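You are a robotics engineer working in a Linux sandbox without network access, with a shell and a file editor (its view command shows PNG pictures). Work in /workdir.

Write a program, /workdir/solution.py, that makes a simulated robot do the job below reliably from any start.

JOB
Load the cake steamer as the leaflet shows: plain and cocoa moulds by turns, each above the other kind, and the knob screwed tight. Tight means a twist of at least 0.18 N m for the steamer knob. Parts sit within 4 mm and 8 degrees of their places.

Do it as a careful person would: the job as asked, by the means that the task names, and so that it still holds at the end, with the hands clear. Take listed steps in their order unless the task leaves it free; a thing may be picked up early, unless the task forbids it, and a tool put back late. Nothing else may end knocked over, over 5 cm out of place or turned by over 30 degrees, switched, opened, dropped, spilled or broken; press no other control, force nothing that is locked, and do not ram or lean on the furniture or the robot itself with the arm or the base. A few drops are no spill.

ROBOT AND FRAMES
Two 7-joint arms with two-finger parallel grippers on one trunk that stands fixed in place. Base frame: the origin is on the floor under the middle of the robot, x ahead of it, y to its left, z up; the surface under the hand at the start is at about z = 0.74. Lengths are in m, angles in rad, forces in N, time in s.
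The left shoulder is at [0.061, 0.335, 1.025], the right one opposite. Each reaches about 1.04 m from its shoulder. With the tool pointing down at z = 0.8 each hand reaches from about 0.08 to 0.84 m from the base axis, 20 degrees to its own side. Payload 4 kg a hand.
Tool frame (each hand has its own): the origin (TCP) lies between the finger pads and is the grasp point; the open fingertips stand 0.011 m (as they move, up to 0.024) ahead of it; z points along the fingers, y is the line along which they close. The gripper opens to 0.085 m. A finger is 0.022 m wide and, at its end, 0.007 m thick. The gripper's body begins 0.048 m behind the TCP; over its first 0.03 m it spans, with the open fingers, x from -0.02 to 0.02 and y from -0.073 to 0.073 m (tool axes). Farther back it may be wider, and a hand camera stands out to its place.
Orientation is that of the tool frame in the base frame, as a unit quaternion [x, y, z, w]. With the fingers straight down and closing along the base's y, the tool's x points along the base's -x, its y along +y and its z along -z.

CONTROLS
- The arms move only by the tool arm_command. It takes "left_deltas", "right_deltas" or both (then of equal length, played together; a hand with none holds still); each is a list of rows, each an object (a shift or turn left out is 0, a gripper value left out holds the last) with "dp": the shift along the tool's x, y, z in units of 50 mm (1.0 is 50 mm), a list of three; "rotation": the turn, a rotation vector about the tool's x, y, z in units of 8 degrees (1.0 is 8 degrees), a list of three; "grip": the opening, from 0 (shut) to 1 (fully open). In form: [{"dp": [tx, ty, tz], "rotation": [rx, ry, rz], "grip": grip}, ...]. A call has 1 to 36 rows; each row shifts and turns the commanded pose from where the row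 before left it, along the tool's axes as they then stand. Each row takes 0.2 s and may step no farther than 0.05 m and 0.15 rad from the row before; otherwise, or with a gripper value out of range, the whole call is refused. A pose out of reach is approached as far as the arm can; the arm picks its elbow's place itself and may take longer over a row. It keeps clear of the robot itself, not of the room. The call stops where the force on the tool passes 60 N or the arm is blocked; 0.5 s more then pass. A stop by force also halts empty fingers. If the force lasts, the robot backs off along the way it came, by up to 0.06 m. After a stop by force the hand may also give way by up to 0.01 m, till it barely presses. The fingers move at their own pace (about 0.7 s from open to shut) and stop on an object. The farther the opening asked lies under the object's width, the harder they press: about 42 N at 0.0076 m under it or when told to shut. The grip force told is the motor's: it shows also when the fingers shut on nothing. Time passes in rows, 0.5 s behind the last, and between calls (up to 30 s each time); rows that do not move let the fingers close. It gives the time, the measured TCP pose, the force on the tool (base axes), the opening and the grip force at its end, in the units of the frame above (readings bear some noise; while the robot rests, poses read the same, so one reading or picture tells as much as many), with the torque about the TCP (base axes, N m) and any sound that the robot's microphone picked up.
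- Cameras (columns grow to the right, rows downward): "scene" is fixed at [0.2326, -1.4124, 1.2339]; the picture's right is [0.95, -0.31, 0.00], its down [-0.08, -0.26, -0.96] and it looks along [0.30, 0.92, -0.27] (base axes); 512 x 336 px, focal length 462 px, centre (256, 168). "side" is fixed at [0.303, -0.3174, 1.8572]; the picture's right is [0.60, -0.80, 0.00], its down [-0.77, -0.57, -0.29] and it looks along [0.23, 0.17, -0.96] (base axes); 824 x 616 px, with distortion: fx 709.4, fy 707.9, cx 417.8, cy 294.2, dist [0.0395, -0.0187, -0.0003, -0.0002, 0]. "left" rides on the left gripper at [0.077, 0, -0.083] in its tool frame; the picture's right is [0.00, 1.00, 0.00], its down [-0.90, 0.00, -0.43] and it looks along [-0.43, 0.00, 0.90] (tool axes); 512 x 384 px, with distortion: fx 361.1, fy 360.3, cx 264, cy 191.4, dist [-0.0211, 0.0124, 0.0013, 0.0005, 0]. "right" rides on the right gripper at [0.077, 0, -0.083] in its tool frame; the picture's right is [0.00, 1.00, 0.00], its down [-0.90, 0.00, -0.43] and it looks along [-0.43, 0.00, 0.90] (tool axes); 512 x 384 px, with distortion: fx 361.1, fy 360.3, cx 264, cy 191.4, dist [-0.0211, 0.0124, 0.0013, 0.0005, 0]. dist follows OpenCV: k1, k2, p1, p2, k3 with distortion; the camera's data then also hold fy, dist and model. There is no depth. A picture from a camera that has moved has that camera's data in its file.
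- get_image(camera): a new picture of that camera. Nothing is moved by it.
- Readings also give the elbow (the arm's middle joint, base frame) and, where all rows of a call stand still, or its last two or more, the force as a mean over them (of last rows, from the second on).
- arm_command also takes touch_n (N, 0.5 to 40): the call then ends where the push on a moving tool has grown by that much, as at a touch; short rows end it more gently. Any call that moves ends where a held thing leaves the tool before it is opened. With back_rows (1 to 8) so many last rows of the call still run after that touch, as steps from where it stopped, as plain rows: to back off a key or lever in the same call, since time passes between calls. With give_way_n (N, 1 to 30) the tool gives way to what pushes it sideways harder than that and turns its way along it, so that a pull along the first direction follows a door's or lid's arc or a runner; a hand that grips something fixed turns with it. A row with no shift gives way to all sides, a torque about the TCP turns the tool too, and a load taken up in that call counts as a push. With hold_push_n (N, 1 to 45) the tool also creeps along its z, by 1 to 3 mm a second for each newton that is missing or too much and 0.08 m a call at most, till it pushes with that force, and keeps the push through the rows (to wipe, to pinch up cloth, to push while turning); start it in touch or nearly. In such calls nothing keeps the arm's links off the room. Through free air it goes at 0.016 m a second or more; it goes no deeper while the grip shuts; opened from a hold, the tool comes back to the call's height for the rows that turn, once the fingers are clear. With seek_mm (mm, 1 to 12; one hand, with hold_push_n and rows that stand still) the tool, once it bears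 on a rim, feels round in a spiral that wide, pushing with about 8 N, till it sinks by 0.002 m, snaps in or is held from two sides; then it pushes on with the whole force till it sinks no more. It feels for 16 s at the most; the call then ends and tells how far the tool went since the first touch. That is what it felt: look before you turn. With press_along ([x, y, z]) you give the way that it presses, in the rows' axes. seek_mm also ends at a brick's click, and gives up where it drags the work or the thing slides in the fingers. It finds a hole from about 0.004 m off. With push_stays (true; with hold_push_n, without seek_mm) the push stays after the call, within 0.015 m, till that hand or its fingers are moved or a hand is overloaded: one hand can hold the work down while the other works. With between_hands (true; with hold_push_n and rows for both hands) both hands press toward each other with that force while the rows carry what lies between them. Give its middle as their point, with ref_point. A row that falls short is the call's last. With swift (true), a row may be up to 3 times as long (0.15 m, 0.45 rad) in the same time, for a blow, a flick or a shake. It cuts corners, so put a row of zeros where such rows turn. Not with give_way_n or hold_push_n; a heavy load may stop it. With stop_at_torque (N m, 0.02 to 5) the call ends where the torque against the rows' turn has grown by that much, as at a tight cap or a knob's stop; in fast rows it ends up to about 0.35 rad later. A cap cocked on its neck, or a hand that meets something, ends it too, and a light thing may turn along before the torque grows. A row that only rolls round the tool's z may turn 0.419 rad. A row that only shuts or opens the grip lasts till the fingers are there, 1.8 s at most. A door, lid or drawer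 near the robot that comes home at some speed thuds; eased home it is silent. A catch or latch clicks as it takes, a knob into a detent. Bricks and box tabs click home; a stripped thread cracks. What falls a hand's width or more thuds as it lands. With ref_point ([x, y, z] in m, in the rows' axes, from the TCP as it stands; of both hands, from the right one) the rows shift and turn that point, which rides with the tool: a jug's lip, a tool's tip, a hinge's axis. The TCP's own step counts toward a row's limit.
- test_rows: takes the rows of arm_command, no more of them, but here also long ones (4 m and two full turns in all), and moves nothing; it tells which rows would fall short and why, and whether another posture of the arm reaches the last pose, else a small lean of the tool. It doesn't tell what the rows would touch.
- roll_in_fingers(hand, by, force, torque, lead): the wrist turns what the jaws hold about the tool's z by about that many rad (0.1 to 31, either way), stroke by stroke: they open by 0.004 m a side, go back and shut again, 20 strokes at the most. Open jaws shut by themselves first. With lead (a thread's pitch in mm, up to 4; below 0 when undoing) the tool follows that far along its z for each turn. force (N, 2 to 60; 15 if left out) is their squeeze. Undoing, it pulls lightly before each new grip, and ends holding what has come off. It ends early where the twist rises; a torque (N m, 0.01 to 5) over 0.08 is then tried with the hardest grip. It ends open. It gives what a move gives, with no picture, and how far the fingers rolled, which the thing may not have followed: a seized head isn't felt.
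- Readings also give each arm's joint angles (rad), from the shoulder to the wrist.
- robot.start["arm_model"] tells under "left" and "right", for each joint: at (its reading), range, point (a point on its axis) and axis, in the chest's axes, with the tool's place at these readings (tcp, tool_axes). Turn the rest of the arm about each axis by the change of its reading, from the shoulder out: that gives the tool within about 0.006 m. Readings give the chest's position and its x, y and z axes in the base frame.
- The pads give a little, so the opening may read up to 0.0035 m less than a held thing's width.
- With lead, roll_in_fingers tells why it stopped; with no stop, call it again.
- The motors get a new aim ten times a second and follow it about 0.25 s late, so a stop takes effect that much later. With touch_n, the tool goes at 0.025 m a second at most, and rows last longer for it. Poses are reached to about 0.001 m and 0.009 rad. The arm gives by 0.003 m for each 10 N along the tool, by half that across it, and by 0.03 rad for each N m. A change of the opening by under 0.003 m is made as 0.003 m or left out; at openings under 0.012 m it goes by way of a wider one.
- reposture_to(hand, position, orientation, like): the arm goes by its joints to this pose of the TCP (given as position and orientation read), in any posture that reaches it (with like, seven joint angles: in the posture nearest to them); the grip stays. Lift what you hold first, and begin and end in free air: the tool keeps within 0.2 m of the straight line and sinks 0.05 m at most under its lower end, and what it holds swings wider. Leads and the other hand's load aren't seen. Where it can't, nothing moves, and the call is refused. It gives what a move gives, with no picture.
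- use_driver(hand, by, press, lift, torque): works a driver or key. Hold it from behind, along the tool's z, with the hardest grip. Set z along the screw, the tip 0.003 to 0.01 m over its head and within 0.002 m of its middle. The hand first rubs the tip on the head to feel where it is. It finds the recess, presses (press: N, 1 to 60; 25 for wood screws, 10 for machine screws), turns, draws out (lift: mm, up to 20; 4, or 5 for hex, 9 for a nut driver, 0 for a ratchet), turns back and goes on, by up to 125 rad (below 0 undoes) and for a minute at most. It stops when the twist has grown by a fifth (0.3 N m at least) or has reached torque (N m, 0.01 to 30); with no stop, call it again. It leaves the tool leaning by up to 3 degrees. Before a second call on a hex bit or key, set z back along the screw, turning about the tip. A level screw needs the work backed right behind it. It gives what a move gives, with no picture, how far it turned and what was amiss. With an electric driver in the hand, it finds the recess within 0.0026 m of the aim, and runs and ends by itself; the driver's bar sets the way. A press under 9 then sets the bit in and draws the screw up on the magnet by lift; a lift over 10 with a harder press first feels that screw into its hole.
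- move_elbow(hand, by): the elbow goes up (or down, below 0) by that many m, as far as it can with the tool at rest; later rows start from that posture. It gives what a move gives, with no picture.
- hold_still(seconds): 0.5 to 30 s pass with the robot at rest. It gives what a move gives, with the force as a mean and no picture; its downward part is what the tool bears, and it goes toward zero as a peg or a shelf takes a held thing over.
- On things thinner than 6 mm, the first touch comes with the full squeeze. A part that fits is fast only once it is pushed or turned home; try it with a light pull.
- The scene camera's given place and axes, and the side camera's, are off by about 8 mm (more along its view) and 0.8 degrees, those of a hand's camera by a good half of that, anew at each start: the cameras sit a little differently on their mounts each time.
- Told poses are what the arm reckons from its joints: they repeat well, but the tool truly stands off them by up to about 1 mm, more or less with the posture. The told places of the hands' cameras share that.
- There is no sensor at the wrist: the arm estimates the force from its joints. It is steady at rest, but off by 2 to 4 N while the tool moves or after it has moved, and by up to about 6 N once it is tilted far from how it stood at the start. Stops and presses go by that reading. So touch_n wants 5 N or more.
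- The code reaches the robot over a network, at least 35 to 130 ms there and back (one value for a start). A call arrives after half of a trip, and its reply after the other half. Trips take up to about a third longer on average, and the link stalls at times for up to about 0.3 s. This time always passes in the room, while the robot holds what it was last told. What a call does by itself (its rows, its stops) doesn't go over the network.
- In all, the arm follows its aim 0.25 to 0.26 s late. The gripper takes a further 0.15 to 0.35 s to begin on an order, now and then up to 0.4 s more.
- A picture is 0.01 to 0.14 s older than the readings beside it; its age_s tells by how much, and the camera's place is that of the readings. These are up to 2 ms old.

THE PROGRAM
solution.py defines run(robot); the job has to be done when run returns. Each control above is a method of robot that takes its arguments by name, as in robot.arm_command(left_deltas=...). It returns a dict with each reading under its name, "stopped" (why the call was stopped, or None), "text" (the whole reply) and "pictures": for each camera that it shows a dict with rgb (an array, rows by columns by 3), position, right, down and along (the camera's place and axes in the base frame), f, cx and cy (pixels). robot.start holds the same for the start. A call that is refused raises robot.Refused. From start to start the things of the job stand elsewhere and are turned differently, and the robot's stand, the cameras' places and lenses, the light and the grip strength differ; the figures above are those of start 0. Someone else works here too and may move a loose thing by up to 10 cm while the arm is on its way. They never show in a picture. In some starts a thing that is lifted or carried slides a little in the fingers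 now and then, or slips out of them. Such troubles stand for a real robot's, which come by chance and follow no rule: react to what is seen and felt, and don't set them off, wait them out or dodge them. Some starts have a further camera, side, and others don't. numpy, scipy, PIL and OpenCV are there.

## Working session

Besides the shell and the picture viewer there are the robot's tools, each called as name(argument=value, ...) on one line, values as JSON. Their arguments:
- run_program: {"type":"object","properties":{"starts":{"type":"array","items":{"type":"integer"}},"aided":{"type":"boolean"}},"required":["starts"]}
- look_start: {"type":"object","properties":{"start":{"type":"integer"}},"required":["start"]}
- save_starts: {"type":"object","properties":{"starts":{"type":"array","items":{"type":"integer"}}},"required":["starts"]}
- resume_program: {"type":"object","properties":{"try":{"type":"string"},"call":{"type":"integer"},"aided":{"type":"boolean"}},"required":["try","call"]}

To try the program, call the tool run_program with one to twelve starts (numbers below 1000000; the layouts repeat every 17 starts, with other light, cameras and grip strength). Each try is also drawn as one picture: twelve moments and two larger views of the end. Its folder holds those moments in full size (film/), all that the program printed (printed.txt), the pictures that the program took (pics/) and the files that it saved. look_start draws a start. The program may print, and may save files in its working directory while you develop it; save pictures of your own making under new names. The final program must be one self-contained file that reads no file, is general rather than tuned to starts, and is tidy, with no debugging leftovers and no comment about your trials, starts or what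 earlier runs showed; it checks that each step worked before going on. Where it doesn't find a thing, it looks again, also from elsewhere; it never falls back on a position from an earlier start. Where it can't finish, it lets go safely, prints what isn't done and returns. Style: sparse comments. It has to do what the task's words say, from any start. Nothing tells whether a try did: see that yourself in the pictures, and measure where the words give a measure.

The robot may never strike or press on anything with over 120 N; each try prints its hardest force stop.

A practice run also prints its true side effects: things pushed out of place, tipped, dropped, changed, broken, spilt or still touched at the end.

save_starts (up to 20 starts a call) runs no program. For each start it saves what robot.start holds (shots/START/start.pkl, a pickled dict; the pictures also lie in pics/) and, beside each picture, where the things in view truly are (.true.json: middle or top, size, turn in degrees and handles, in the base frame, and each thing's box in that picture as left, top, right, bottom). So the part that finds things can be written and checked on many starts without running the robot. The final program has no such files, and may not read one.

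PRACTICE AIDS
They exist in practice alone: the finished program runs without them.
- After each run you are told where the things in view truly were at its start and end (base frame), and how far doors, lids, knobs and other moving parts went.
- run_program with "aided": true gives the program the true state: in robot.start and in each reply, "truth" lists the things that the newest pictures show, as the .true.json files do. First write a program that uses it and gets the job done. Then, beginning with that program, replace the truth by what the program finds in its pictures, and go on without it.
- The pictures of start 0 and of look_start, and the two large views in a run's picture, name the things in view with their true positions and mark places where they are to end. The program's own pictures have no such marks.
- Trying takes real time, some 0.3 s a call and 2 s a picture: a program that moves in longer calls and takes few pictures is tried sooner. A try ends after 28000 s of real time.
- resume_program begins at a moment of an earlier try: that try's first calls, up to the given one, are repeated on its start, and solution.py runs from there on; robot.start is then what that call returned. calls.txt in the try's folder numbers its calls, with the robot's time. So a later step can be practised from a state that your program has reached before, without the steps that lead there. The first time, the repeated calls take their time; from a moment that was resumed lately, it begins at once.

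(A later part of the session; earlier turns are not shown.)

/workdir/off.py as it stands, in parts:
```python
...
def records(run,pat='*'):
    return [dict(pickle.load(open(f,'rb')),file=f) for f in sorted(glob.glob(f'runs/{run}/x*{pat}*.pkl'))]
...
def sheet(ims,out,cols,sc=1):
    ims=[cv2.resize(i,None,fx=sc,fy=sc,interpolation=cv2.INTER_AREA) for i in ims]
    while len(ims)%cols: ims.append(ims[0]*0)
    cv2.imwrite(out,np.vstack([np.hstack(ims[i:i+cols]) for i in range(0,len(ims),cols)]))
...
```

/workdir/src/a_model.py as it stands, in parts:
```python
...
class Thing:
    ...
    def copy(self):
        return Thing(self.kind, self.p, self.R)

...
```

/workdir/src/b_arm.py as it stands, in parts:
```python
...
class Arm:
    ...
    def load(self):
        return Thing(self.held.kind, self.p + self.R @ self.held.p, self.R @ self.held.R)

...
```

```bash
cd /workdir && cat dev_aided.py dev_lib.py off.py dev_collect.py; cat t3.py t4.py
```

```text
import pickle
NAMES={'plain batter mould':'plain','cocoa batter mould':'cocoa','spacer tube':'spacer','steamer tier':'tier','drip cover':'cover','grip sleeve':'sleeve','steamer knob':'knob','steamer stand':'stand'}
def truth_of(r):
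    out=[]
    for t in r['truth']:
        if t['name'] in NAMES:
            k=NAMES[t['name']];o=Thing(k,t['centre'],turn(UP*t['yaw']*DEG));o.p[2]=t['foot_top_z'][0];o.info=t;out.append(o)
    return out
class Dev:
    def __init__(s,robot):
        s.robot=robot;s.arms=[Arm(robot,'left'),Arm(robot,'right')];s.room=Room();s.n=0
    def pic(s,arm,tag):
        r=s.robot.get_image(camera=arm.name);s.n+=1
        r['tag']=tag;r['tcp']=(arm.p,arm.R);r['opening']=arm.opening;r['held']=arm.held and (arm.held.kind,arm.held.p,arm.held.R)
        pickle.dump(r,open(f'x{s.n:03d}_{arm.name}_{tag}.pkl','wb'));return truth_of(r)
    def go(s,arm,goal):
        rt=s.room.route(arm,goal)
        if rt is None: raise Trouble(f'no route {arm.pose} {goal}')
        st=arm.move(*rt)
        if st: print('ROUTE STOP',st,arm.pose,goal)
    def aim(s,arm,target,dist,h,lean):
        R=attitude(h,lean);cam=target-dist*R@[-.43,0,.903]
        return np.r_[cam-R@[.077,0,-.083],h,lean]
    def park(s,arm):
        s.go(arm,np.array([.45,.42*arm.side,.98,np.clip(arm.pose[3]*arm.side,60*DEG,200*DEG)*arm.side,0]))
    def info(s,T,kind,p):
        c=[t for t in T if t.kind==kind]
        if not c: return None
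        return min(c,key=lambda t:np.linalg.norm(t.p-p))
    def put(s,seat):
        room=s.room;st=room.stand;mould=seat.kind in('plain','cocoa')
        rise=.046 if mould else st.p[2]+ROD_TOP+.008-seat.p[2]
        for tries in range(3):
            P=[p for a in s.arms for t in room.loose if t.kind==seat.kind for p in room.plans(a,t,seat,rise)]
            if seat.kind=='knob': P=[p for p in P if p.pick[4]==0] or P
            p=min(P,key=lambda p:p.cost);arm=p.arm;other=[a for a in s.arms if a is not arm][0];w=seat.shape.width
            print(f'== {seat.kind} {arm.name} cost {p.cost:.2f} lean {p.pick[4]/DEG:.0f} h {p.pick[3]/DEG:.0f}->{p.place[3]/DEG:.0f} t={arm.reply["t"]}')
            s.park(other);arm.grip(min(w+.03,.085))
            up=room.hover(p.thing);s.go(arm,raised(p.pick,up));t=s.info(s.pic(arm,'hover_'+seat.kind),seat.kind,p.thing.p)
            if t is None or np.linalg.norm(t.p-p.thing.p)<.002: break
            print('MOVED',p.thing.p,t.p);p.thing.p=t.p;p.thing.R=t.R
        arm.grip(w+.012)
        left=arm.feel(p.pick,speed=.025);arm.grip(w-(.005 if mould else .008));arm.take(p.thing);room.loose.remove(p.thing)
        print('  left %.1f width %.4f F %.0f'%(left*1e3,arm.opening,arm.reply[arm.name+'_gripper_force']))
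        stp=arm.move(raised(p.pick,up),speed=.08)
        t=s.info(s.pic(arm,'lift_'+seat.kind),seat.kind,arm.load().p)
        if t: print('  lift',stp,np.round((t.p-arm.load().p)*1e3,1),'tilt',t.info['tilt'],arm.force,arm.opening)
        goal=p.place.copy();s.go(arm,raised(goal,rise))
        T=s.pic(arm,'over_'+seat.kind);t=s.info(T,seat.kind,arm.load().p)
        if t: print('  over',np.round((t.p-arm.load().p)*1e3,1),'tilt',t.info['tilt'],'yaw',t.info['yaw'],'to seat',np.round((t.p-seat.p)*1e3,1))
        if seat.kind=='knob': return arm
        left=arm.feel(raised(goal,.0005),speed=.025)
        print('  seat left %.1f'%(left*1e3),arm.force,arm.reply['stopped'])
        arm.grip(w+.006);arm.held=None;room.stack.append(seat);arm.move(raised(goal,rise),speed=.1)
        T=s.pic(arm,'after_'+seat.kind);t=s.info(T,seat.kind,seat.p);u=s.info(T,'stand',st.p)
        if t: print('  after',np.round((t.p-seat.p)*1e3,1),'tilt',t.info['tilt'],'stand',u and (np.round((u.p-st.p)*1e3,1),u.info['yaw']))
        if u: st.p[:2]=u.p[:2];st.R=turn(UP*wrap(u.yaw,np.pi/2))
class Log:
    def __init__(s,robot): s.r=robot;s.start=robot.start;s.L=[];s.Refused=robot.Refused
    def __getattr__(s,k):
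        f=getattr(s.r,k)
        def g(**kw):
            r=f(**kw);s.L.append((k,kw,{a:b for a,b in r.items() if a not in('pictures',)}));pickle.dump(s.L,open('log.pkl','wb'));return r
        return g
def run(robot):
    robot=Log(robot);s=Dev(robot);room=s.room;T=truth_of(robot.start)
    room.stand=st=[t for t in T if t.kind=='stand'][0];room.loose=[t for t in T if t.kind!='stand'];room.fence()
    st.R=turn(UP*wrap(st.yaw,np.pi/2))
    for lv,z in enumerate((.014,.066)):
        for k in (0,3,1,2): s.put(Thing(('plain','cocoa')[(k+lv)%2],st.p+st.R@np.r_[HOLES[k][:2],0]+UP*z))
        for k,z in ((('spacer',.046),('tier',.080)),(('spacer',.098),('cover',.132),('sleeve',.158),('knob',.178)))[lv]:
            s.put(Thing(k,st.p+UP*z,st.R))

import pickle
NAMES={'plain batter mould':'plain','cocoa batter mould':'cocoa','spacer tube':'spacer','steamer tier':'tier','drip cover':'cover','grip sleeve':'sleeve','steamer knob':'knob','steamer stand':'stand'}
def truth_of(r):
    out=[]
    for t in r['truth']:
        if t['name'] in NAMES:
            k=NAMES[t['name']];o=Thing(k,t['centre'],turn(UP*t['yaw']*DEG));o.p[2]=t['foot_top_z'][0];o.info=t;out.append(o)
    return out
class Dev:
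    def __init__(s,robot):
        s.robot=robot;s.arms=[Arm(robot,'left'),Arm(robot,'right')];s.room=Room();s.n=0
    def pic(s,arm,tag):
        r=s.robot.get_image(camera=arm.name);s.n+=1
        r['tag']=tag;r['tcp']=(arm.p,arm.R);r['opening']=arm.opening;r['held']=arm.held and (arm.held.kind,arm.held.p,arm.held.R)
        pickle.dump(r,open(f'x{s.n:03d}_{arm.name}_{tag}.pkl','wb'));return truth_of(r)
    def go(s,arm,goal):
        rt=s.room.route(arm,goal)
        if rt is None: raise Trouble(f'no route {arm.pose} {goal}')
        st=arm.move(*rt)
        if st: print('ROUTE STOP',st,arm.pose,goal)
    def aim(s,arm,target,dist,h,lean):
        R=attitude(h,lean);cam=target-dist*R@[-.43,0,.903]
        return np.r_[cam-R@[.077,0,-.083],h,lean]
    def park(s,arm):
        s.go(arm,np.array([.45,.42*arm.side,.98,np.clip(arm.pose[3]*arm.side,60*DEG,200*DEG)*arm.side,0]))
    def info(s,T,kind,p):
        c=[t for t in T if t.kind==kind]
        if not c: return None
        return min(c,key=lambda t:np.linalg.norm(t.p-p))
    def put(s,seat):
        room=s.room;st=room.stand;mould=seat.kind in('plain','cocoa')
        rise=.046 if mould else st.p[2]+ROD_TOP+.008-seat.p[2]
        for tries in range(3):
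            P=[p for a in s.arms for t in room.loose if t.kind==seat.kind for p in room.plans(a,t,seat,rise)]
            if seat.kind=='knob': P=[p for p in P if p.pick[4]==0] or P
            p=min(P,key=lambda p:p.cost);arm=p.arm;other=[a for a in s.arms if a is not arm][0];w=seat.shape.width
            print(f'== {seat.kind} {arm.name} cost {p.cost:.2f} lean {p.pick[4]/DEG:.0f} h {p.pick[3]/DEG:.0f}->{p.place[3]/DEG:.0f} t={arm.reply["t"]}')
            s.park(other);arm.grip(min(w+.03,.085))
            up=room.hover(p.thing);s.go(arm,raised(p.pick,up));t=s.info(s.pic(arm,'hover_'+seat.kind),seat.kind,p.thing.p)
            if t is None or np.linalg.norm(t.p-p.thing.p)<.002: break
            print('MOVED',p.thing.p,t.p);p.thing.p=t.p;p.thing.R=t.R
        arm.grip(w+.012)
        left=arm.feel(p.pick,speed=.025);arm.grip(w-(.005 if mould else .008));arm.take(p.thing);room.loose.remove(p.thing)
        print('  left %.1f width %.4f F %.0f'%(left*1e3,arm.opening,arm.reply[arm.name+'_gripper_force']))
        stp=arm.move(raised(p.pick,up),speed=.08)
        t=s.info(s.pic(arm,'lift_'+seat.kind),seat.kind,arm.load().p)
        if t: print('  lift',stp,np.round((t.p-arm.load().p)*1e3,1),'tilt',t.info['tilt'],arm.force,arm.opening)
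        goal=p.place.copy();s.go(arm,raised(goal,rise))
        T=s.pic(arm,'over_'+seat.kind);t=s.info(T,seat.kind,arm.load().p)
        if t: print('  over',np.round((t.p-arm.load().p)*1e3,1),'tilt',t.info['tilt'],'yaw',t.info['yaw'],'to seat',np.round((t.p-seat.p)*1e3,1))
        if seat.kind=='knob': return arm
        left=arm.feel(raised(goal,.0005),speed=.025)
        print('  seat left %.1f'%(left*1e3),arm.force,arm.reply['stopped'])
        arm.grip(w+.006);arm.held=None;room.stack.append(seat);arm.move(raised(goal,rise),speed=.1)
        T=s.pic(arm,'after_'+seat.kind);t=s.info(T,seat.kind,seat.p);u=s.info(T,'stand',st.p)
        if t: print('  after',np.round((t.p-seat.p)*1e3,1),'tilt',t.info['tilt'],'stand',u and (np.round((u.p-st.p)*1e3,1),u.info['yaw']))
        if u: st.p[:2]=u.p[:2];st.R=turn(UP*wrap(u.yaw,np.pi/2))
class Log:
    def __init__(s,robot): s.r=robot;s.start=robot.start;s.L=[];s.Refused=robot.Refused
    def __getattr__(s,k):
        f=getattr(s.r,k)
        def g(**kw):
            r=f(**kw);s.L.append((k,kw,{a:b for a,b in r.items() if a not in('pictures',)}));pickle.dump(s.L,open('log.pkl','wb'));return r
        return g
import pickle,glob,time,sys,json
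from solution import *
NAMES={'plain batter mould':'plain','cocoa batter mould':'cocoa','spacer tube':'spacer','steamer tier':'tier','drip cover':'cover','grip sleeve':'sleeve','steamer knob':'knob','steamer stand':'stand'}
class FakeArm:
    def __init__(s,name): s.name=name;s.mount=np.zeros(6);s.held=None
def truth_of(r):
    out=[]
    for t in r.get('truth',[]):
        if t['name'] in NAMES:
            k=NAMES[t['name']];o=Thing(k,t['centre'],turn(UP*t['yaw']*DEG));o.p[2]=t['foot_top_z'][0];o.info=t;out.append(o)
    return out
def view_of(r,arm):
    pic=r['pictures'][arm.name]
    C=Rotation.from_matrix(np.array([pic[k] for k in('right','down','along')]).T).as_matrix()
    arm.R=C@np.array([[0,1,0],[-.9026,0,-.4305],[-.4305,0,.9026]]);arm.p=pic['position']-arm.R@EYE;arm.opening=r['opening']
    v=View(pic,arm);v.rec=r;v.rgb=pic['rgb'];return v
def records(run,pat='*'):
    return [dict(pickle.load(open(f,'rb')),file=f) for f in sorted(glob.glob(f'runs/{run}/x*{pat}*.pkl'))]
def all_truth(recs):
    seen={}
    for r in recs:
        for t in truth_of(r): seen[(t.kind,tuple(t.p))]=t
    return list(seen.values())
def draw(v,things,scene=None,sc=2,crop=None,label=''):
    im=cv2.resize(v.rgb[...,::-1],None,fx=sc,fy=sc,interpolation=cv2.INTER_CUBIC)
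    cs,_=cv2.findContours(cv2.resize(v.open,None,fx=sc,fy=sc,interpolation=0),cv2.RETR_LIST,cv2.CHAIN_APPROX_SIMPLE);cv2.drawContours(im,cs,-1,(255,128,0),1)
    for t in things:
        e=v.edges(t,scene or things,1.5)
        for u,ok in zip(v.project(e.points),e.found&(abs(e.miss)<1.2)):
            cv2.circle(im,(int(round((u[0]+.5)*sc-.5)),int(round((u[1]+.5)*sc-.5))),1,(0,255,0) if ok else (0,0,255),-1)
    cv2.putText(im,label,(5,22),0,.7,(0,255,255),2)
    return im
def sheet(ims,out,cols,sc=1):
    ims=[cv2.resize(i,None,fx=sc,fy=sc,interpolation=cv2.INTER_AREA) for i in ims]
    while len(ims)%cols: ims.append(ims[0]*0)
    cv2.imwrite(out,np.vstack([np.hstack(ims[i:i+cols]) for i in range(0,len(ims),cols)]))
RUNS=[f'016_start{s}' for s in(1,2,3,5,8,10,12,14)]

def run(robot):
    s=Dev(robot);room=s.room;T=truth_of(robot.start)
    room.stand=st=[t for t in T if t.kind=='stand'][0]
    for arm in s.arms:
        s.park([a for a in s.arms if a is not arm][0]);arm.grip(.085)
        def look(target,d,lean,roll,tag):
            q=room.vantage(arm,np.array(target),d,lean*DEG,roll*DEG)
            if q is None: print('none',tag,target);return
            s.go(arm,q);s.pic(arm,tag);print(arm.name,tag,np.round(q[:3],2),np.round(q[3:]/DEG),np.round(arm.reply[arm.name+'_joint angles'][4:],1))
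        look([.6,-.05,.77],.40,-15,90,'find')
        for roll,lean,d in((25,10,.29),(90,10,.29),(110,-25,.33),(180,-25,.33),(250,-25,.33)): look(st.p+UP*.032,d,lean,roll,'cal')
        for x,dy in((.72,.07),(.72,.2),(.72,.33),(.72,.45),(.5,.45),(.5,.33),(.5,.2),(.5,.07)): look([x,st.p[1]+arm.side*dy,.75],.31,-25,110,'survey')
from off import *
M=pickle.load(open('mounts.pkl','rb'));rows=[]
for run in RUNS:
    recs=records(run);T=all_truth(recs);st=[t for t in T if t.kind=='stand'][0];V=[];t0=time.time()
    for h in('left','right'):
        arm=FakeArm(h);arm.mount=M[run,h];V+=[view_of(r,arm) for r in recs if h in r['pictures'] and r['tag']=='survey']
    for kind in('tier','cover','plain','spacer','sleeve','knob'):
        C=[]
        for v in V:
            for t in spot(v,kind,[.742],.33):
                if all(level(t.p-c.p)>.004 for c in C): C.append(t)
        for t in C:
            W=[v for v in V if level(v.p-t.p)<.3]
            adjust(W,[t],[Freedom([t],(.003,.003,.002),(0,0,3))],[st],reaches=(3,2,2))
            s,n=support(W,t,[st]);each=[support([v],t,[st]) for v in W];each=[round(a,2) for a,b in each if b>15]
            top=t.shape.solids[0 if kind in PLATES else -1];lo=max([h[2] for h in top.holes if h[0]==0]+[0])
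            pts=t.p+np.vstack([circle(16)*(lo+(top.radius-lo)*k) for k in(.3,.5,.7)])+UP*(top.top+.0005+(.01 if kind=='cover' else 0))
            col=np.vstack([v.colours(pts,[st]) for v in W]+[np.zeros((1,3))]);col=np.median(col,0)
            near=min(T,key=lambda q:level(q.p-t.p));true=level(near.p-t.p)<.004 and near.shape is t.shape
            inside=any(q.kind in PLATES and q.kind!=kind and level(q.p-t.p)<PLATE for q in T)
            rows.append(dict(run=run,kind=near.kind if true else kind,true=true,s=s,n=n,each=each,col=col,err=(t.p-near.p)*1e3,near=near.kind,p=t.p,inside=inside,yaw=wrap(t.yaw-near.yaw,np.pi/2)/DEG))
    print(run,len(rows),time.time()-t0,'missing',[q.kind for q in T if q.kind!='stand' and not any(r['true'] and r['run']==run and level(r['p']-q.p)<.004 for r in rows)])
pickle.dump(rows,open('rows.pkl','wb'))
from off import *
M=pickle.load(open('mounts.pkl','rb'));ims=[];SC={}
for run in RUNS:
    recs=records(run);T=all_truth(recs);st=[t for t in T if t.kind=='stand'][0];V=[]
    for h in('left','right'):
        arm=FakeArm(h);arm.mount=M[run,h];V+=[view_of(r,arm) for r in recs if h in r['pictures'] and r['tag']=='survey']
    S={k:[(s,p) for v in V for s,p in v.rings(.742+sol.top,[sol.radius]+[r for x,y,r in sol.holes if x==0],.3)] for k in('tier','cover','plain','spacer','sleeve','knob') for sol in[SHAPES[k].solids[0 if k in PLATES else -1]]}
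    for t in T:
        if t.kind=='stand': continue
        s=sorted([s for s,p in S['plain' if t.kind=='cocoa' else t.kind] if level(p-t.p)<.004])[::-1];SC.setdefault(t.kind,[]).append((s+[0,0])[:2])
    if run in(RUNS[3],RUNS[0],RUNS[5]):
      for t in [t for t in T if t.kind=='plain'][-2:]+[t for t in T if t.kind=='cocoa'][-1:]:
        for v in sorted(V,key=lambda v:level(v.p-t.p))[:3:2]:
            u=v.project(t.p+UP*.025).astype(int);a=np.clip(u-50,0,[412,284])
            im=draw(v,[t],sc=3);ims.append(im[a[1]*3:a[1]*3+300,a[0]*3:a[0]*3+300])
for k,s in SC.items(): print(k,np.round(np.percentile(s,[0,10,50],axis=0).T,2).tolist())
sheet(ims,'v/a.jpg',6,.85)
```

View /workdir/start0/pics/000_side.png

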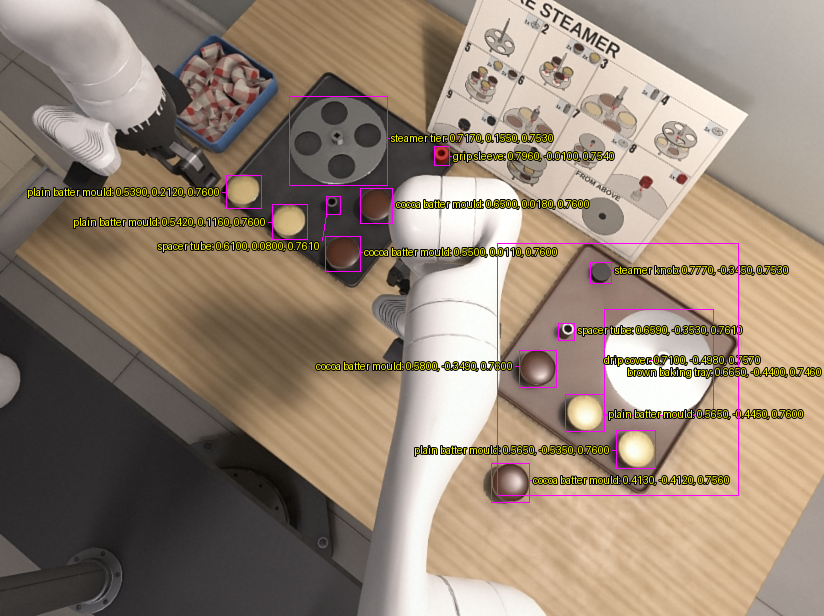

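```bash
cd /workdir && ls runs/009_start0 | head -100; ls runs; python3 - <<'E'
import json
d=json.load(open('start0/pics/000_side.json'));print(d)
import glob
print(glob.glob('shots/*')[:30])
E
```

```text
calls.txt
film
film.png
log.pkl
pics
printed.txt
solution.py
x001_left_hover_plain.pkl
x002_left_lift_plain.pkl
x003_left_over_plain.pkl
x004_left_after_plain.pkl
x005_right_hover_cocoa.pkl
x006_right_lift_cocoa.pkl
x007_right_over_cocoa.pkl
x008_right_after_cocoa.pkl
x009_left_hover_cocoa.pkl
x010_left_lift_cocoa.pkl
x011_left_over_cocoa.pkl
x012_left_after_cocoa.pkl
x013_right_hover_plain.pkl
x014_right_lift_plain.pkl
x015_right_over_plain.pkl
x016_right_after_plain.pkl
x017_left_hover_spacer.pkl
x018_left_lift_spacer.pkl
x019_left_over_spacer.pkl
x020_left_after_spacer.pkl
x021_left_hover_tier.pkl
x022_left_lift_tier.pkl
x023_left_over_tier.pkl
x024_left_after_tier.pkl
x025_right_hover_cocoa.pkl
x026_right_lift_cocoa.pkl
x027_right_over_cocoa.pkl
x028_right_after_cocoa.pkl
x029_right_hover_plain.pkl
x030_right_lift_plain.pkl
x031_right_over_plain.pkl
x032_right_after_plain.pkl
x033_left_hover_plain.pkl
x034_left_lift_plain.pkl
x035_left_over_plain.pkl
x036_left_after_plain.pkl
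x037_right_hover_cocoa.pkl
x038_right_lift_cocoa.pkl
x039_right_over_cocoa.pkl
x040_right_after_cocoa.pkl
x041_right_hover_spacer.pkl
x042_right_lift_spacer.pkl
x043_right_over_spacer.pkl
x044_right_after_spacer.pkl
x045_right_hover_cover.pkl
x046_right_lift_cover.pkl
x047_right_over_cover.pkl
x048_right_after_cover.pkl
x049_left_hover_sleeve.pkl
x050_left_lift_sleeve.pkl
x051_left_over_sleeve.pkl
x052_left_after_sleeve.pkl
x053_right_hover_knob.pkl
x054_right_lift_knob.pkl
x055_right_over_knob.pkl
002_start0
003_start0
004_start0
005_start0
006_start0
007_start0
008_start0
009_start0
010_start0
011_start0
012_start0
013_start0
014_start0
015_start0
016_start1
016_start10
016_start12
016_start14
016_start2
016_start3
016_start5
016_start8
017_start8
018_start8
{'position': [0.303, -0.3174, 1.8572], 'right': [0.5977, -0.8017, 0.0], 'down': [-0.7671, -0.5719, -0.2907], 'along': [0.2331, 0.1738, -0.9568], 'f': 709.4, 'cx': 417.8, 'cy': 294.2, 'fy': 707.9, 'dist': [0.0395, -0.0187, -0.0003, -0.0002, 0], 'model': 'radial', 'age_s': 0.088}
['shots/3', 'shots/8', 'shots/5', 'shots/9', 'shots/2', 'shots/11', 'shots/13', 'shots/6', 'shots/14', 'shots/7', 'shots/0', 'shots/10', 'shots/15', 'shots/12', 'shots/16', 'shots/4', 'shots/1']
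```

```bash
cd /workdir && cat > t5.py <<'E'
from off import *
recs=records('009_start0')
for name,sel in (('a',[r for r in recs if r['tag'].startswith('over')]),('b',[r for r in recs if r['tag'].startswith('hover')])):
    ims=[]
    for r in sel:
        h=list(r['pictures'])[0];im=r['pictures'][h]['rgb'][...,::-1].copy();cv2.putText(im,r['file'].split('/')[-1][:-4],(5,22),0,.7,(0,255,255),2);ims.append(im)
    sheet(ims,f'v/{name}.jpg',4,.8)
E
python3 t5.py
```

```text
(no output)
```

View /workdir/v/a.jpg

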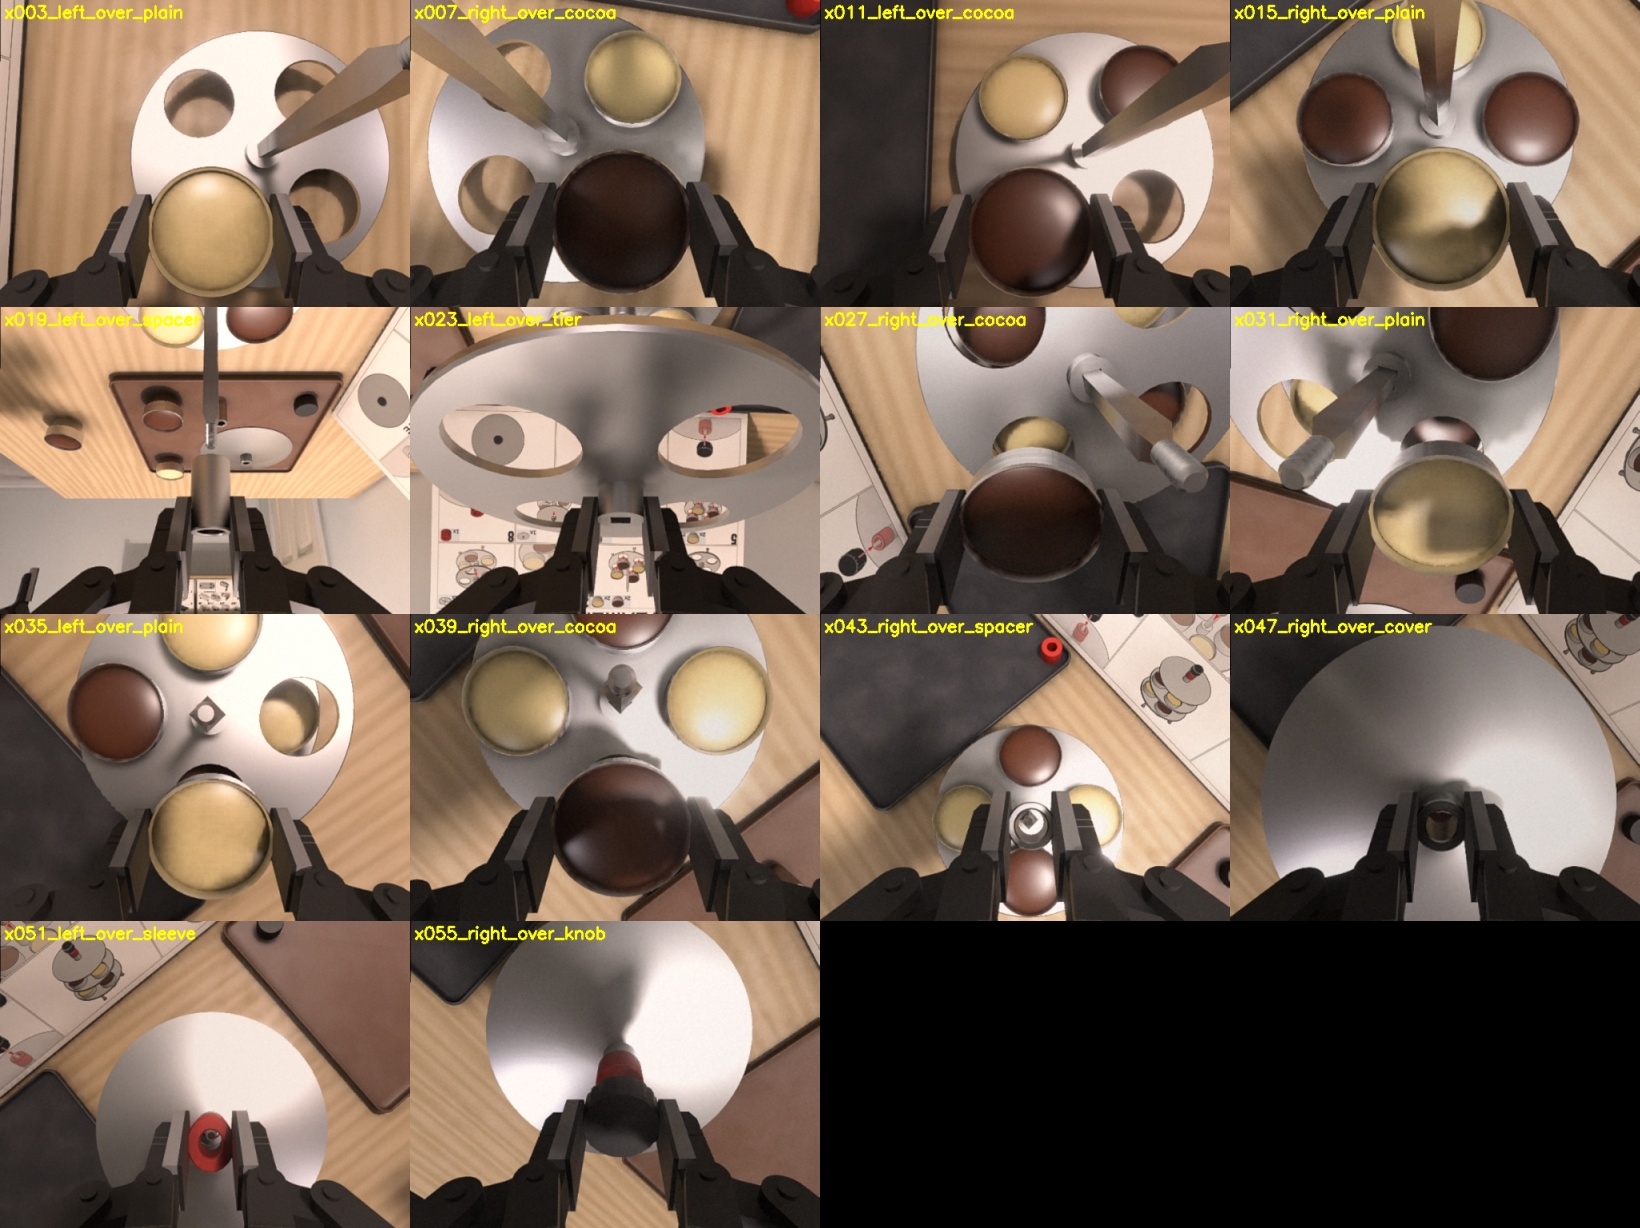

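View /workdir/v/b.jpg

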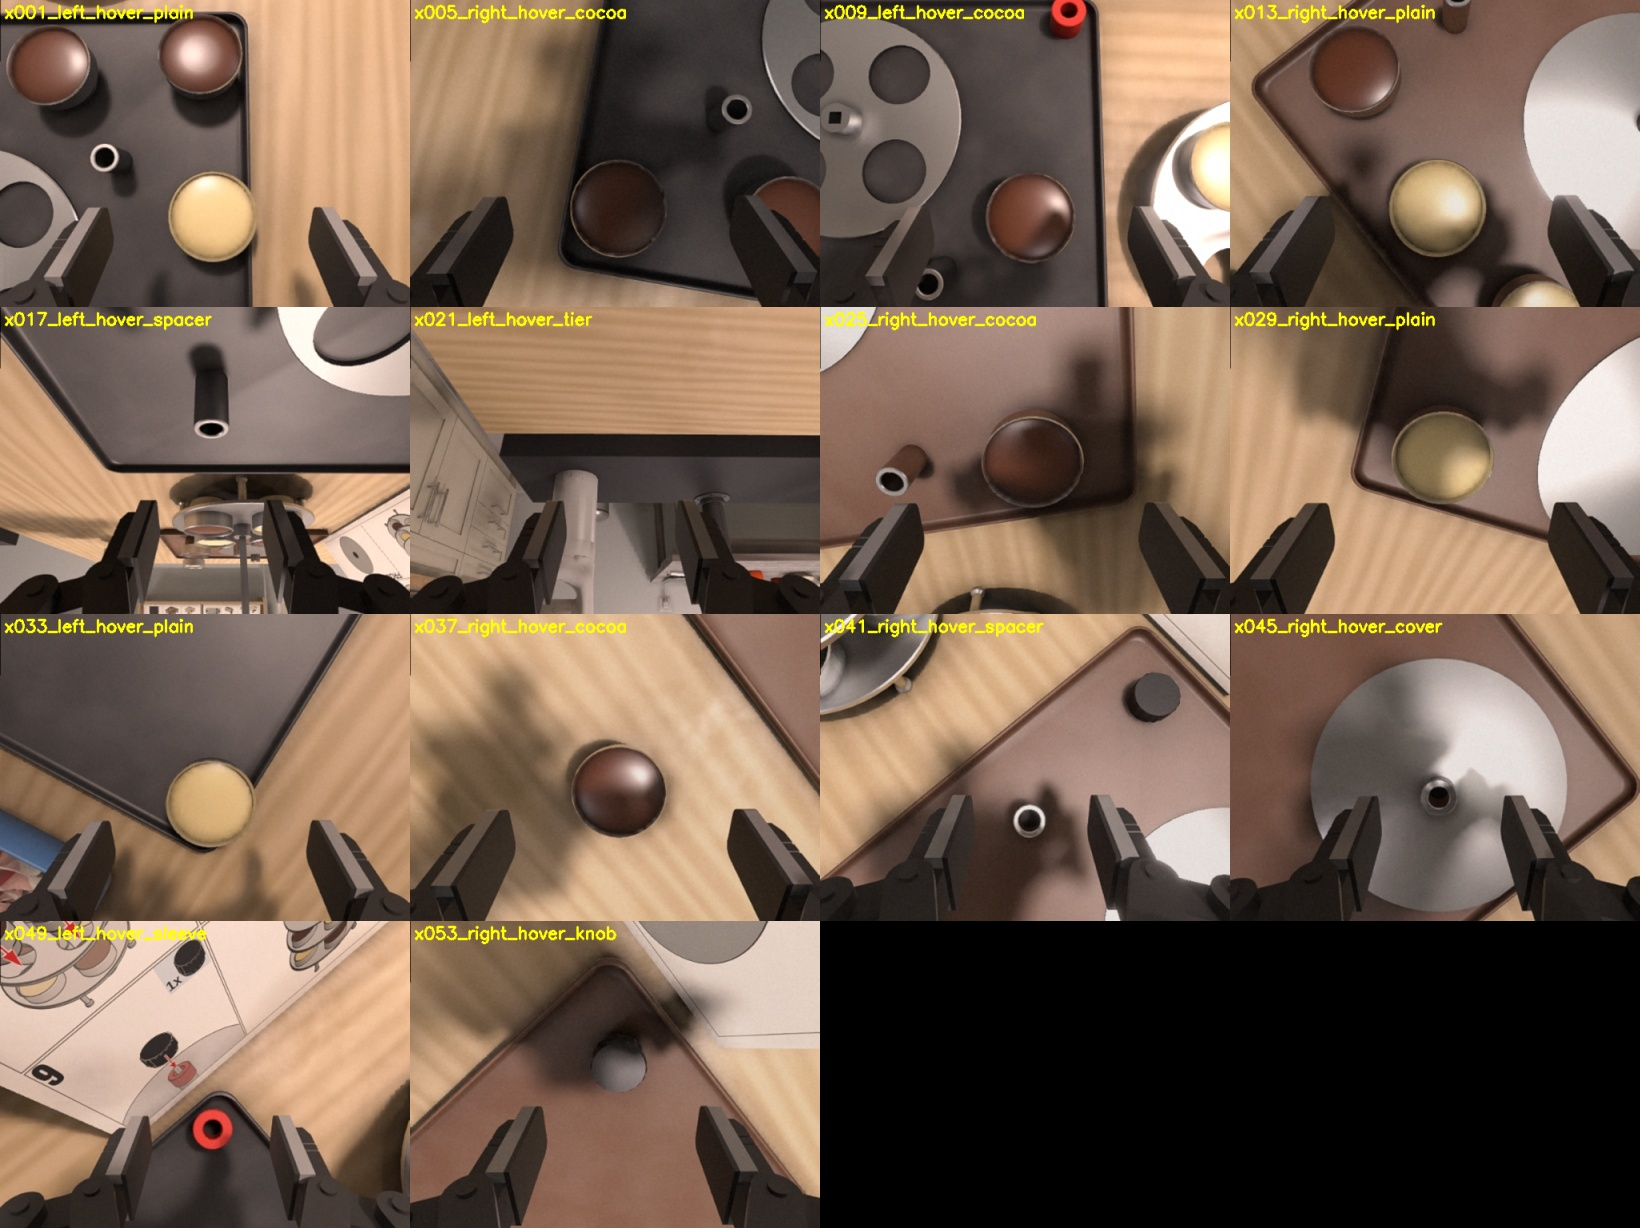

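```bash
cd /workdir && python3 - <<'E'
import pickle,numpy as np
R=pickle.load(open('rows.pkl','rb'))
for k in('plain','cocoa','sleeve','knob','spacer','tier','cover'):
    c=np.array([r['col'] for r in R if r['true'] and r['kind']==k]);r,g,b=c.T
    f=lambda v:np.round(np.percentile(v,[0,10,50,90,100]),2)
    print(k,len(c),'R',f(r),'hue',f((g-b)/(r-b+1e-3)),'sat',f((r-b)/r),'G/R',f(g/r))
for r in R:
    if not r['true'] and r['s']>.42 and not r['inside'] and r['n']>20: print(r['run'],r['kind'],r['near'],round(r['s'],2),r['n'],r['each'],np.round(r['col']),np.round(r['err']))
print()
for r in R:
    if r['true'] and (r['s']<.62 or abs(r['err'][:2]).max()>1.8): print(r['run'],r['kind'],round(r['s'],2),r['n'],r['each'],np.round(r['col']),np.round(r['err'],1))
E
```

```text
plain 41 R [202.51 218.16 235.82 254.56 254.83] hue [0.63 0.69 0.77 0.99 1.28] sat [0.08 0.16 0.27 0.35 0.44] G/R [0.84 0.9  0.94 1.   1.02]
cocoa 38 R [ 79.58  95.68 105.74 129.8  159.32] hue [0.15 0.2  0.25 0.29 0.36] sat [0.29 0.35 0.43 0.52 0.56] G/R [0.58 0.62 0.68 0.73 0.76]
sleeve 9 R [189.46 200.84 209.52 252.38 253.57] hue [0.01 0.01 0.03 0.06 0.07] sat [0.64 0.64 0.68 0.72 0.72] G/R [0.32 0.32 0.33 0.37 0.37]
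knob 8 R [50.38 59.18 81.71 87.95 91.78] hue [-23.31  -6.89   0.38   1.62   2.  ] sat [-0.14 -0.06 -0.    0.07  0.09] G/R [0.92 0.95 0.98 1.02 1.06]
spacer 17 R [110.17 124.22 174.52 217.22 230.62] hue [-0.14 -0.05  0.4   1.27  6.54] sat [-0.07 -0.02  0.03  0.08  0.19] G/R [0.88 0.95 0.98 1.01 1.02]
tier 8 R [101.35 102.82 108.48 129.34 129.86] hue [0.2  0.3  0.6  1.15 2.12] sat [-0.08 -0.04  0.01  0.14  0.25] G/R [0.83 0.91 0.99 1.02 1.04]
cover 8 R [161.13 172.91 196.73 238.7  246.01] hue [-0.66  0.09  0.58  2.53  6.55] sat [-0.13 -0.06 -0.01  0.06  0.08] G/R [0.95 0.97 1.   1.03 1.06]
016_start1 plain plain 0.44 70 [np.float64(0.44)] [155. 129. 122.] [137. 174.  -2.]
016_start1 spacer sleeve 0.43 113 [np.float64(0.65), np.float64(0.44), np.float64(0.25)] [205.  68.  64.] [-4.  0. -1.]
016_start1 spacer sleeve 0.44 73 [np.float64(0.44)] [142.  96.  91.] [ 52. -28.  -2.]
016_start1 spacer plain 0.51 72 [np.float64(0.51)] [126. 113. 109.] [ 89. 205.  -2.]
016_start1 spacer plain 0.45 64 [np.float64(0.45)] [173. 160. 152.] [123. 136.  -2.]
016_start1 spacer plain 0.43 46 [np.float64(0.43)] [147. 118. 112.] [101. 223.  -2.]
016_start1 sleeve tier 0.46 72 [np.float64(0.46)] [150. 135. 127.] [-10. 214.  -1.]
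016_start1 sleeve tier 0.44 75 [np.float64(0.44)] [147.  99.  94.] [  1. 196.  -2.]
016_start1 knob sleeve 0.45 74 [np.float64(0.47)] [153. 118. 113.] [ 61. -23.  -2.]
016_start1 knob tier 0.47 89 [np.float64(0.56), np.float64(0.42)] [61. 52. 66.] [ 11. 172.  -1.]
016_start1 knob tier 0.5 54 [np.float64(0.5)] [172. 165. 156.] [-12. 213.  -2.]
016_start1 knob plain 0.62 39 [np.float64(0.62)] [142. 118. 110.] [139. 234.  -2.]
016_start1 knob plain 0.49 53 [np.float64(0.53)] [161. 153. 146.] [ 77. 212.  -2.]
016_start1 knob plain 0.42 66 [np.float64(0.43)] [148. 117. 110.] [104. 155.  -2.]
016_start1 knob plain 0.45 53 [np.float64(0.45)] [134. 111. 105.] [107. 221.  -2.]
016_start1 knob plain 0.45 38 [np.float64(0.45)] [48. 64. 92.] [ 29. 244.  -2.]
016_start2 plain stand 0.44 170 [np.float64(0.53), np.float64(0.39)] [178. 165. 153.] [183.  25.   3.]
016_start2 sleeve plain 0.51 59 [np.float64(0.51)] [58. 77. 98.] [ 42. 232.  -2.]
016_start2 knob plain 0.54 39 [np.float64(0.54)] [49. 63. 85.] [ 43. 232.  -2.]
016_start2 knob plain 0.45 98 [np.float64(0.49), np.float64(0.4)] [159. 108. 101.] [ 42. 123.  -2.]
016_start3 plain plain 0.45 44 [np.float64(0.45)] [117.  81.  88.] [ 32. 224.  -2.]
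016_start3 plain plain 0.45 85 [np.float64(0.33), np.float64(0.48)] [186. 140. 118.] [ 35. 163.  -0.]
016_start3 spacer plain 0.51 100 [np.float64(0.49), np.float64(0.54)] [123.  75.  61.] [ 90. 177.  -5.]
016_start3 sleeve sleeve 0.44 101 [np.float64(0.0), np.float64(0.65)] [154. 128. 110.] [189.   9.  -3.]
016_start3 sleeve plain 0.43 54 [np.float64(0.45)] [208. 157. 135.] [151. 236.  -3.]
016_start3 knob plain 0.49 41 [np.float64(0.49)] [57. 66. 80.] [ 25. 241.  -2.]
016_start3 knob plain 0.48 67 [np.float64(0.45)] [171. 104.  88.] [ 22. 131.  -2.]
016_start3 knob plain 0.44 48 [np.float64(0.44)] [196. 137. 116.] [ 25. 210.  -2.]
016_start5 plain knob 0.43 161 [np.float64(0.45), np.float64(0.41)] [149. 150. 149.] [81. 58.  1.]
016_start5 plain plain 0.46 337 [np.float64(0.5), np.float64(0.53), np.float64(0.39), np.float64(0.64), np.float64(0.32)] [226. 230. 209.] [ 4. -1. -3.]
016_start5 plain plain 0.44 234 [np.float64(0.17), np.float64(0.75), np.float64(0.38), np.float64(0.41)] [246. 244. 207.] [ 4. -2. -3.]
016_start8 spacer sleeve 0.44 72 [np.float64(0.44)] [164. 108. 102.] [ 39. -50.  -2.]
016_start8 spacer plain 0.54 46 [np.float64(0.54)] [111.  91.  85.] [132. 218.  -2.]
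016_start8 spacer plain 0.42 69 [np.float64(0.42)] [ 58.  80. 111.] [ 17. 237.  -2.]
016_start8 sleeve plain 0.44 39 [np.float64(0.44)] [118.  98.  92.] [135. 227.  -2.]
016_start8 knob sleeve 0.43 72 [np.float64(0.46)] [173. 133. 128.] [ 47. -45.  -1.]
016_start8 knob tier 0.44 66 [np.float64(0.54)] [160. 149. 139.] [ -9. 211.  -2.]
016_start8 knob plain 0.43 35 [np.float64(0.43)] [117.  97.  90.] [139. 223.  -2.]
016_start8 knob tier 0.45 74 [np.float64(0.47), np.float64(0.44)] [145. 103.  97.] [  6. 198.  -1.]
016_start8 knob plain 0.72 25 [np.float64(0.72)] [104.  75.  70.] [140. 236.  -2.]
016_start8 knob cocoa 0.46 191 [np.float64(0.33), np.float64(0.37), np.float64(0.46), np.float64(0.71)] [147. 119. 114.] [ 2. -4.  4.]
016_start10 plain plain 0.42 85 [np.float64(0.2), np.float64(0.49)] [206. 177. 174.] [ 24. 192.  -3.]
016_start10 plain cocoa 0.47 328 [np.float64(0.39), np.float64(0.51), np.float64(0.28), np.float64(0.38), np.float64(0.59), np.float64(0.6)] [131.  85.  73.] [ 4.  2. -3.]
016_start10 spacer plain 0.51 81 [np.float64(0.49)] [166. 156. 152.] [ 55. 184.  -2.]
016_start10 knob sleeve 0.44 115 [np.float64(0.51), np.float64(0.41)] [229.  84.  78.] [-1.  3.  3.]
016_start10 knob plain 0.51 75 [np.float64(0.55), np.float64(0.41)] [183. 119. 115.] [ 12. 146.  -2.]
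016_start12 plain sleeve 0.42 159 [np.float64(0.48), np.float64(0.37)] [171. 166. 163.] [  81. -151.   -2.]
016_start12 plain plain 0.56 32 [np.float64(0.56)] [33. 40. 59.] [ 32. 228.  -2.]
016_start12 spacer plain 0.57 42 [np.float64(0.57)] [ 68.  90. 122.] [ 15. 236.  -2.]
016_start12 spacer plain 0.49 49 [np.float64(0.49)] [35. 54. 71.] [ 14. 221.  -2.]
016_start12 sleeve plain 0.43 46 [np.float64(0.43)] [38. 52. 78.] [ 17. 232.  -2.]
016_start12 sleeve plain 0.49 35 [np.float64(0.49)] [ 53.  74. 102.] [ 19. 240.  -2.]
016_start12 knob plain 0.69 26 [np.float64(0.69)] [39. 54. 81.] [ 23. 242.  -2.]
016_start12 knob plain 0.46 39 [np.float64(0.46)] [157. 126. 121.] [ 25. 209.  -2.]
016_start12 knob plain 0.44 32 [np.float64(0.44)] [87. 86. 87.] [-11. 289.  -2.]
016_start12 knob plain 0.54 28 [np.float64(0.54)] [101.  98. 103.] [ 25. 226.  -2.]
016_start14 sleeve sleeve 0.43 49 [np.float64(0.41)] [171. 164. 154.] [ 172. -132.   -2.]

016_start1 plain 0.48 347 [np.float64(0.29), np.float64(0.29), np.float64(0.47), np.float64(0.75), np.float64(0.56), np.float64(0.5)] [251. 235. 182.] [ 1.   1.4 -3.2]
016_start2 cocoa 0.57 347 [np.float64(0.34), np.float64(0.57), np.float64(0.9), np.float64(0.48), np.float64(0.51)] [128.  79.  62.] [-1.5  3.5 -4. ]
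016_start3 cocoa 0.56 363 [np.float64(0.4), np.float64(0.48), np.float64(0.74), np.float64(0.68), np.float64(0.52), np.float64(0.56)] [128.  77.  59.] [-1.8 -2.6 -3. ]
016_start3 knob 0.61 137 [np.float64(0.67), np.float64(0.67), np.float64(0.39)] [63. 63. 64.] [ 0.7 -0.2 -2. ]
016_start5 plain 0.61 326 [np.float64(0.62), np.float64(0.35), np.float64(0.44), np.float64(0.66), np.float64(0.87)] [226. 231. 209.] [-0.5 -0.9 -1.1]
016_start8 plain 0.57 288 [np.float64(0.71), np.float64(0.49), np.float64(0.56), np.float64(0.55)] [255. 254. 210.] [ 2.3  1.1 -4.1]
016_start8 plain 0.48 342 [np.float64(0.36), np.float64(0.54), np.float64(0.76), np.float64(0.41), np.float64(0.16)] [255. 246. 194.] [-1.2  2.8 -2.1]
016_start8 knob 0.84 70 [np.float64(1.0)] [92. 91. 94.] [ 2.   1.3 -2.9]
016_start10 spacer 0.61 317 [np.float64(0.43), np.float64(0.48), np.float64(0.97), np.float64(0.55), np.float64(0.55)] [121. 113. 112.] [-0.9  1.6 -1.2]
016_start12 cocoa 0.6 326 [np.float64(0.88), np.float64(0.52), np.float64(0.29), np.float64(0.58), np.float64(0.85)] [96. 67. 59.] [ 1.2  1.2 -1.6]
016_start12 spacer 0.51 238 [np.float64(0.87), np.float64(0.38), np.float64(0.42), np.float64(0.38)] [110. 109. 110.] [ 0.8  1.4 -1.8]
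016_start14 plain 0.56 293 [np.float64(0.93), np.float64(0.69), np.float64(0.42), np.float64(0.49), np.float64(0.45)] [219. 196. 142.] [-2.8  0.3 -2.3]
016_start14 plain 0.53 290 [np.float64(0.33), np.float64(0.76), np.float64(0.03), np.float64(0.68), np.float64(0.44)] [243. 224. 170.] [-1.9  1.1 -0.9]
016_start14 plain 0.53 307 [np.float64(0.77), np.float64(0.48), np.float64(0.44), np.float64(0.43), np.float64(0.72)] [236. 216. 160.] [-1.  -1.6 -1.4]
016_start14 plain 0.53 311 [np.float64(0.6), np.float64(0.85), np.float64(0.51), np.float64(0.44), np.float64(0.0)] [233. 214. 159.] [-2.7  1.7 -2.8]
016_start14 plain 0.49 314 [np.float64(0.52), np.float64(0.42), np.float64(0.66), np.float64(0.51), np.float64(0.04)] [232. 212. 158.] [ 1.1  2.2 -1.9]
```

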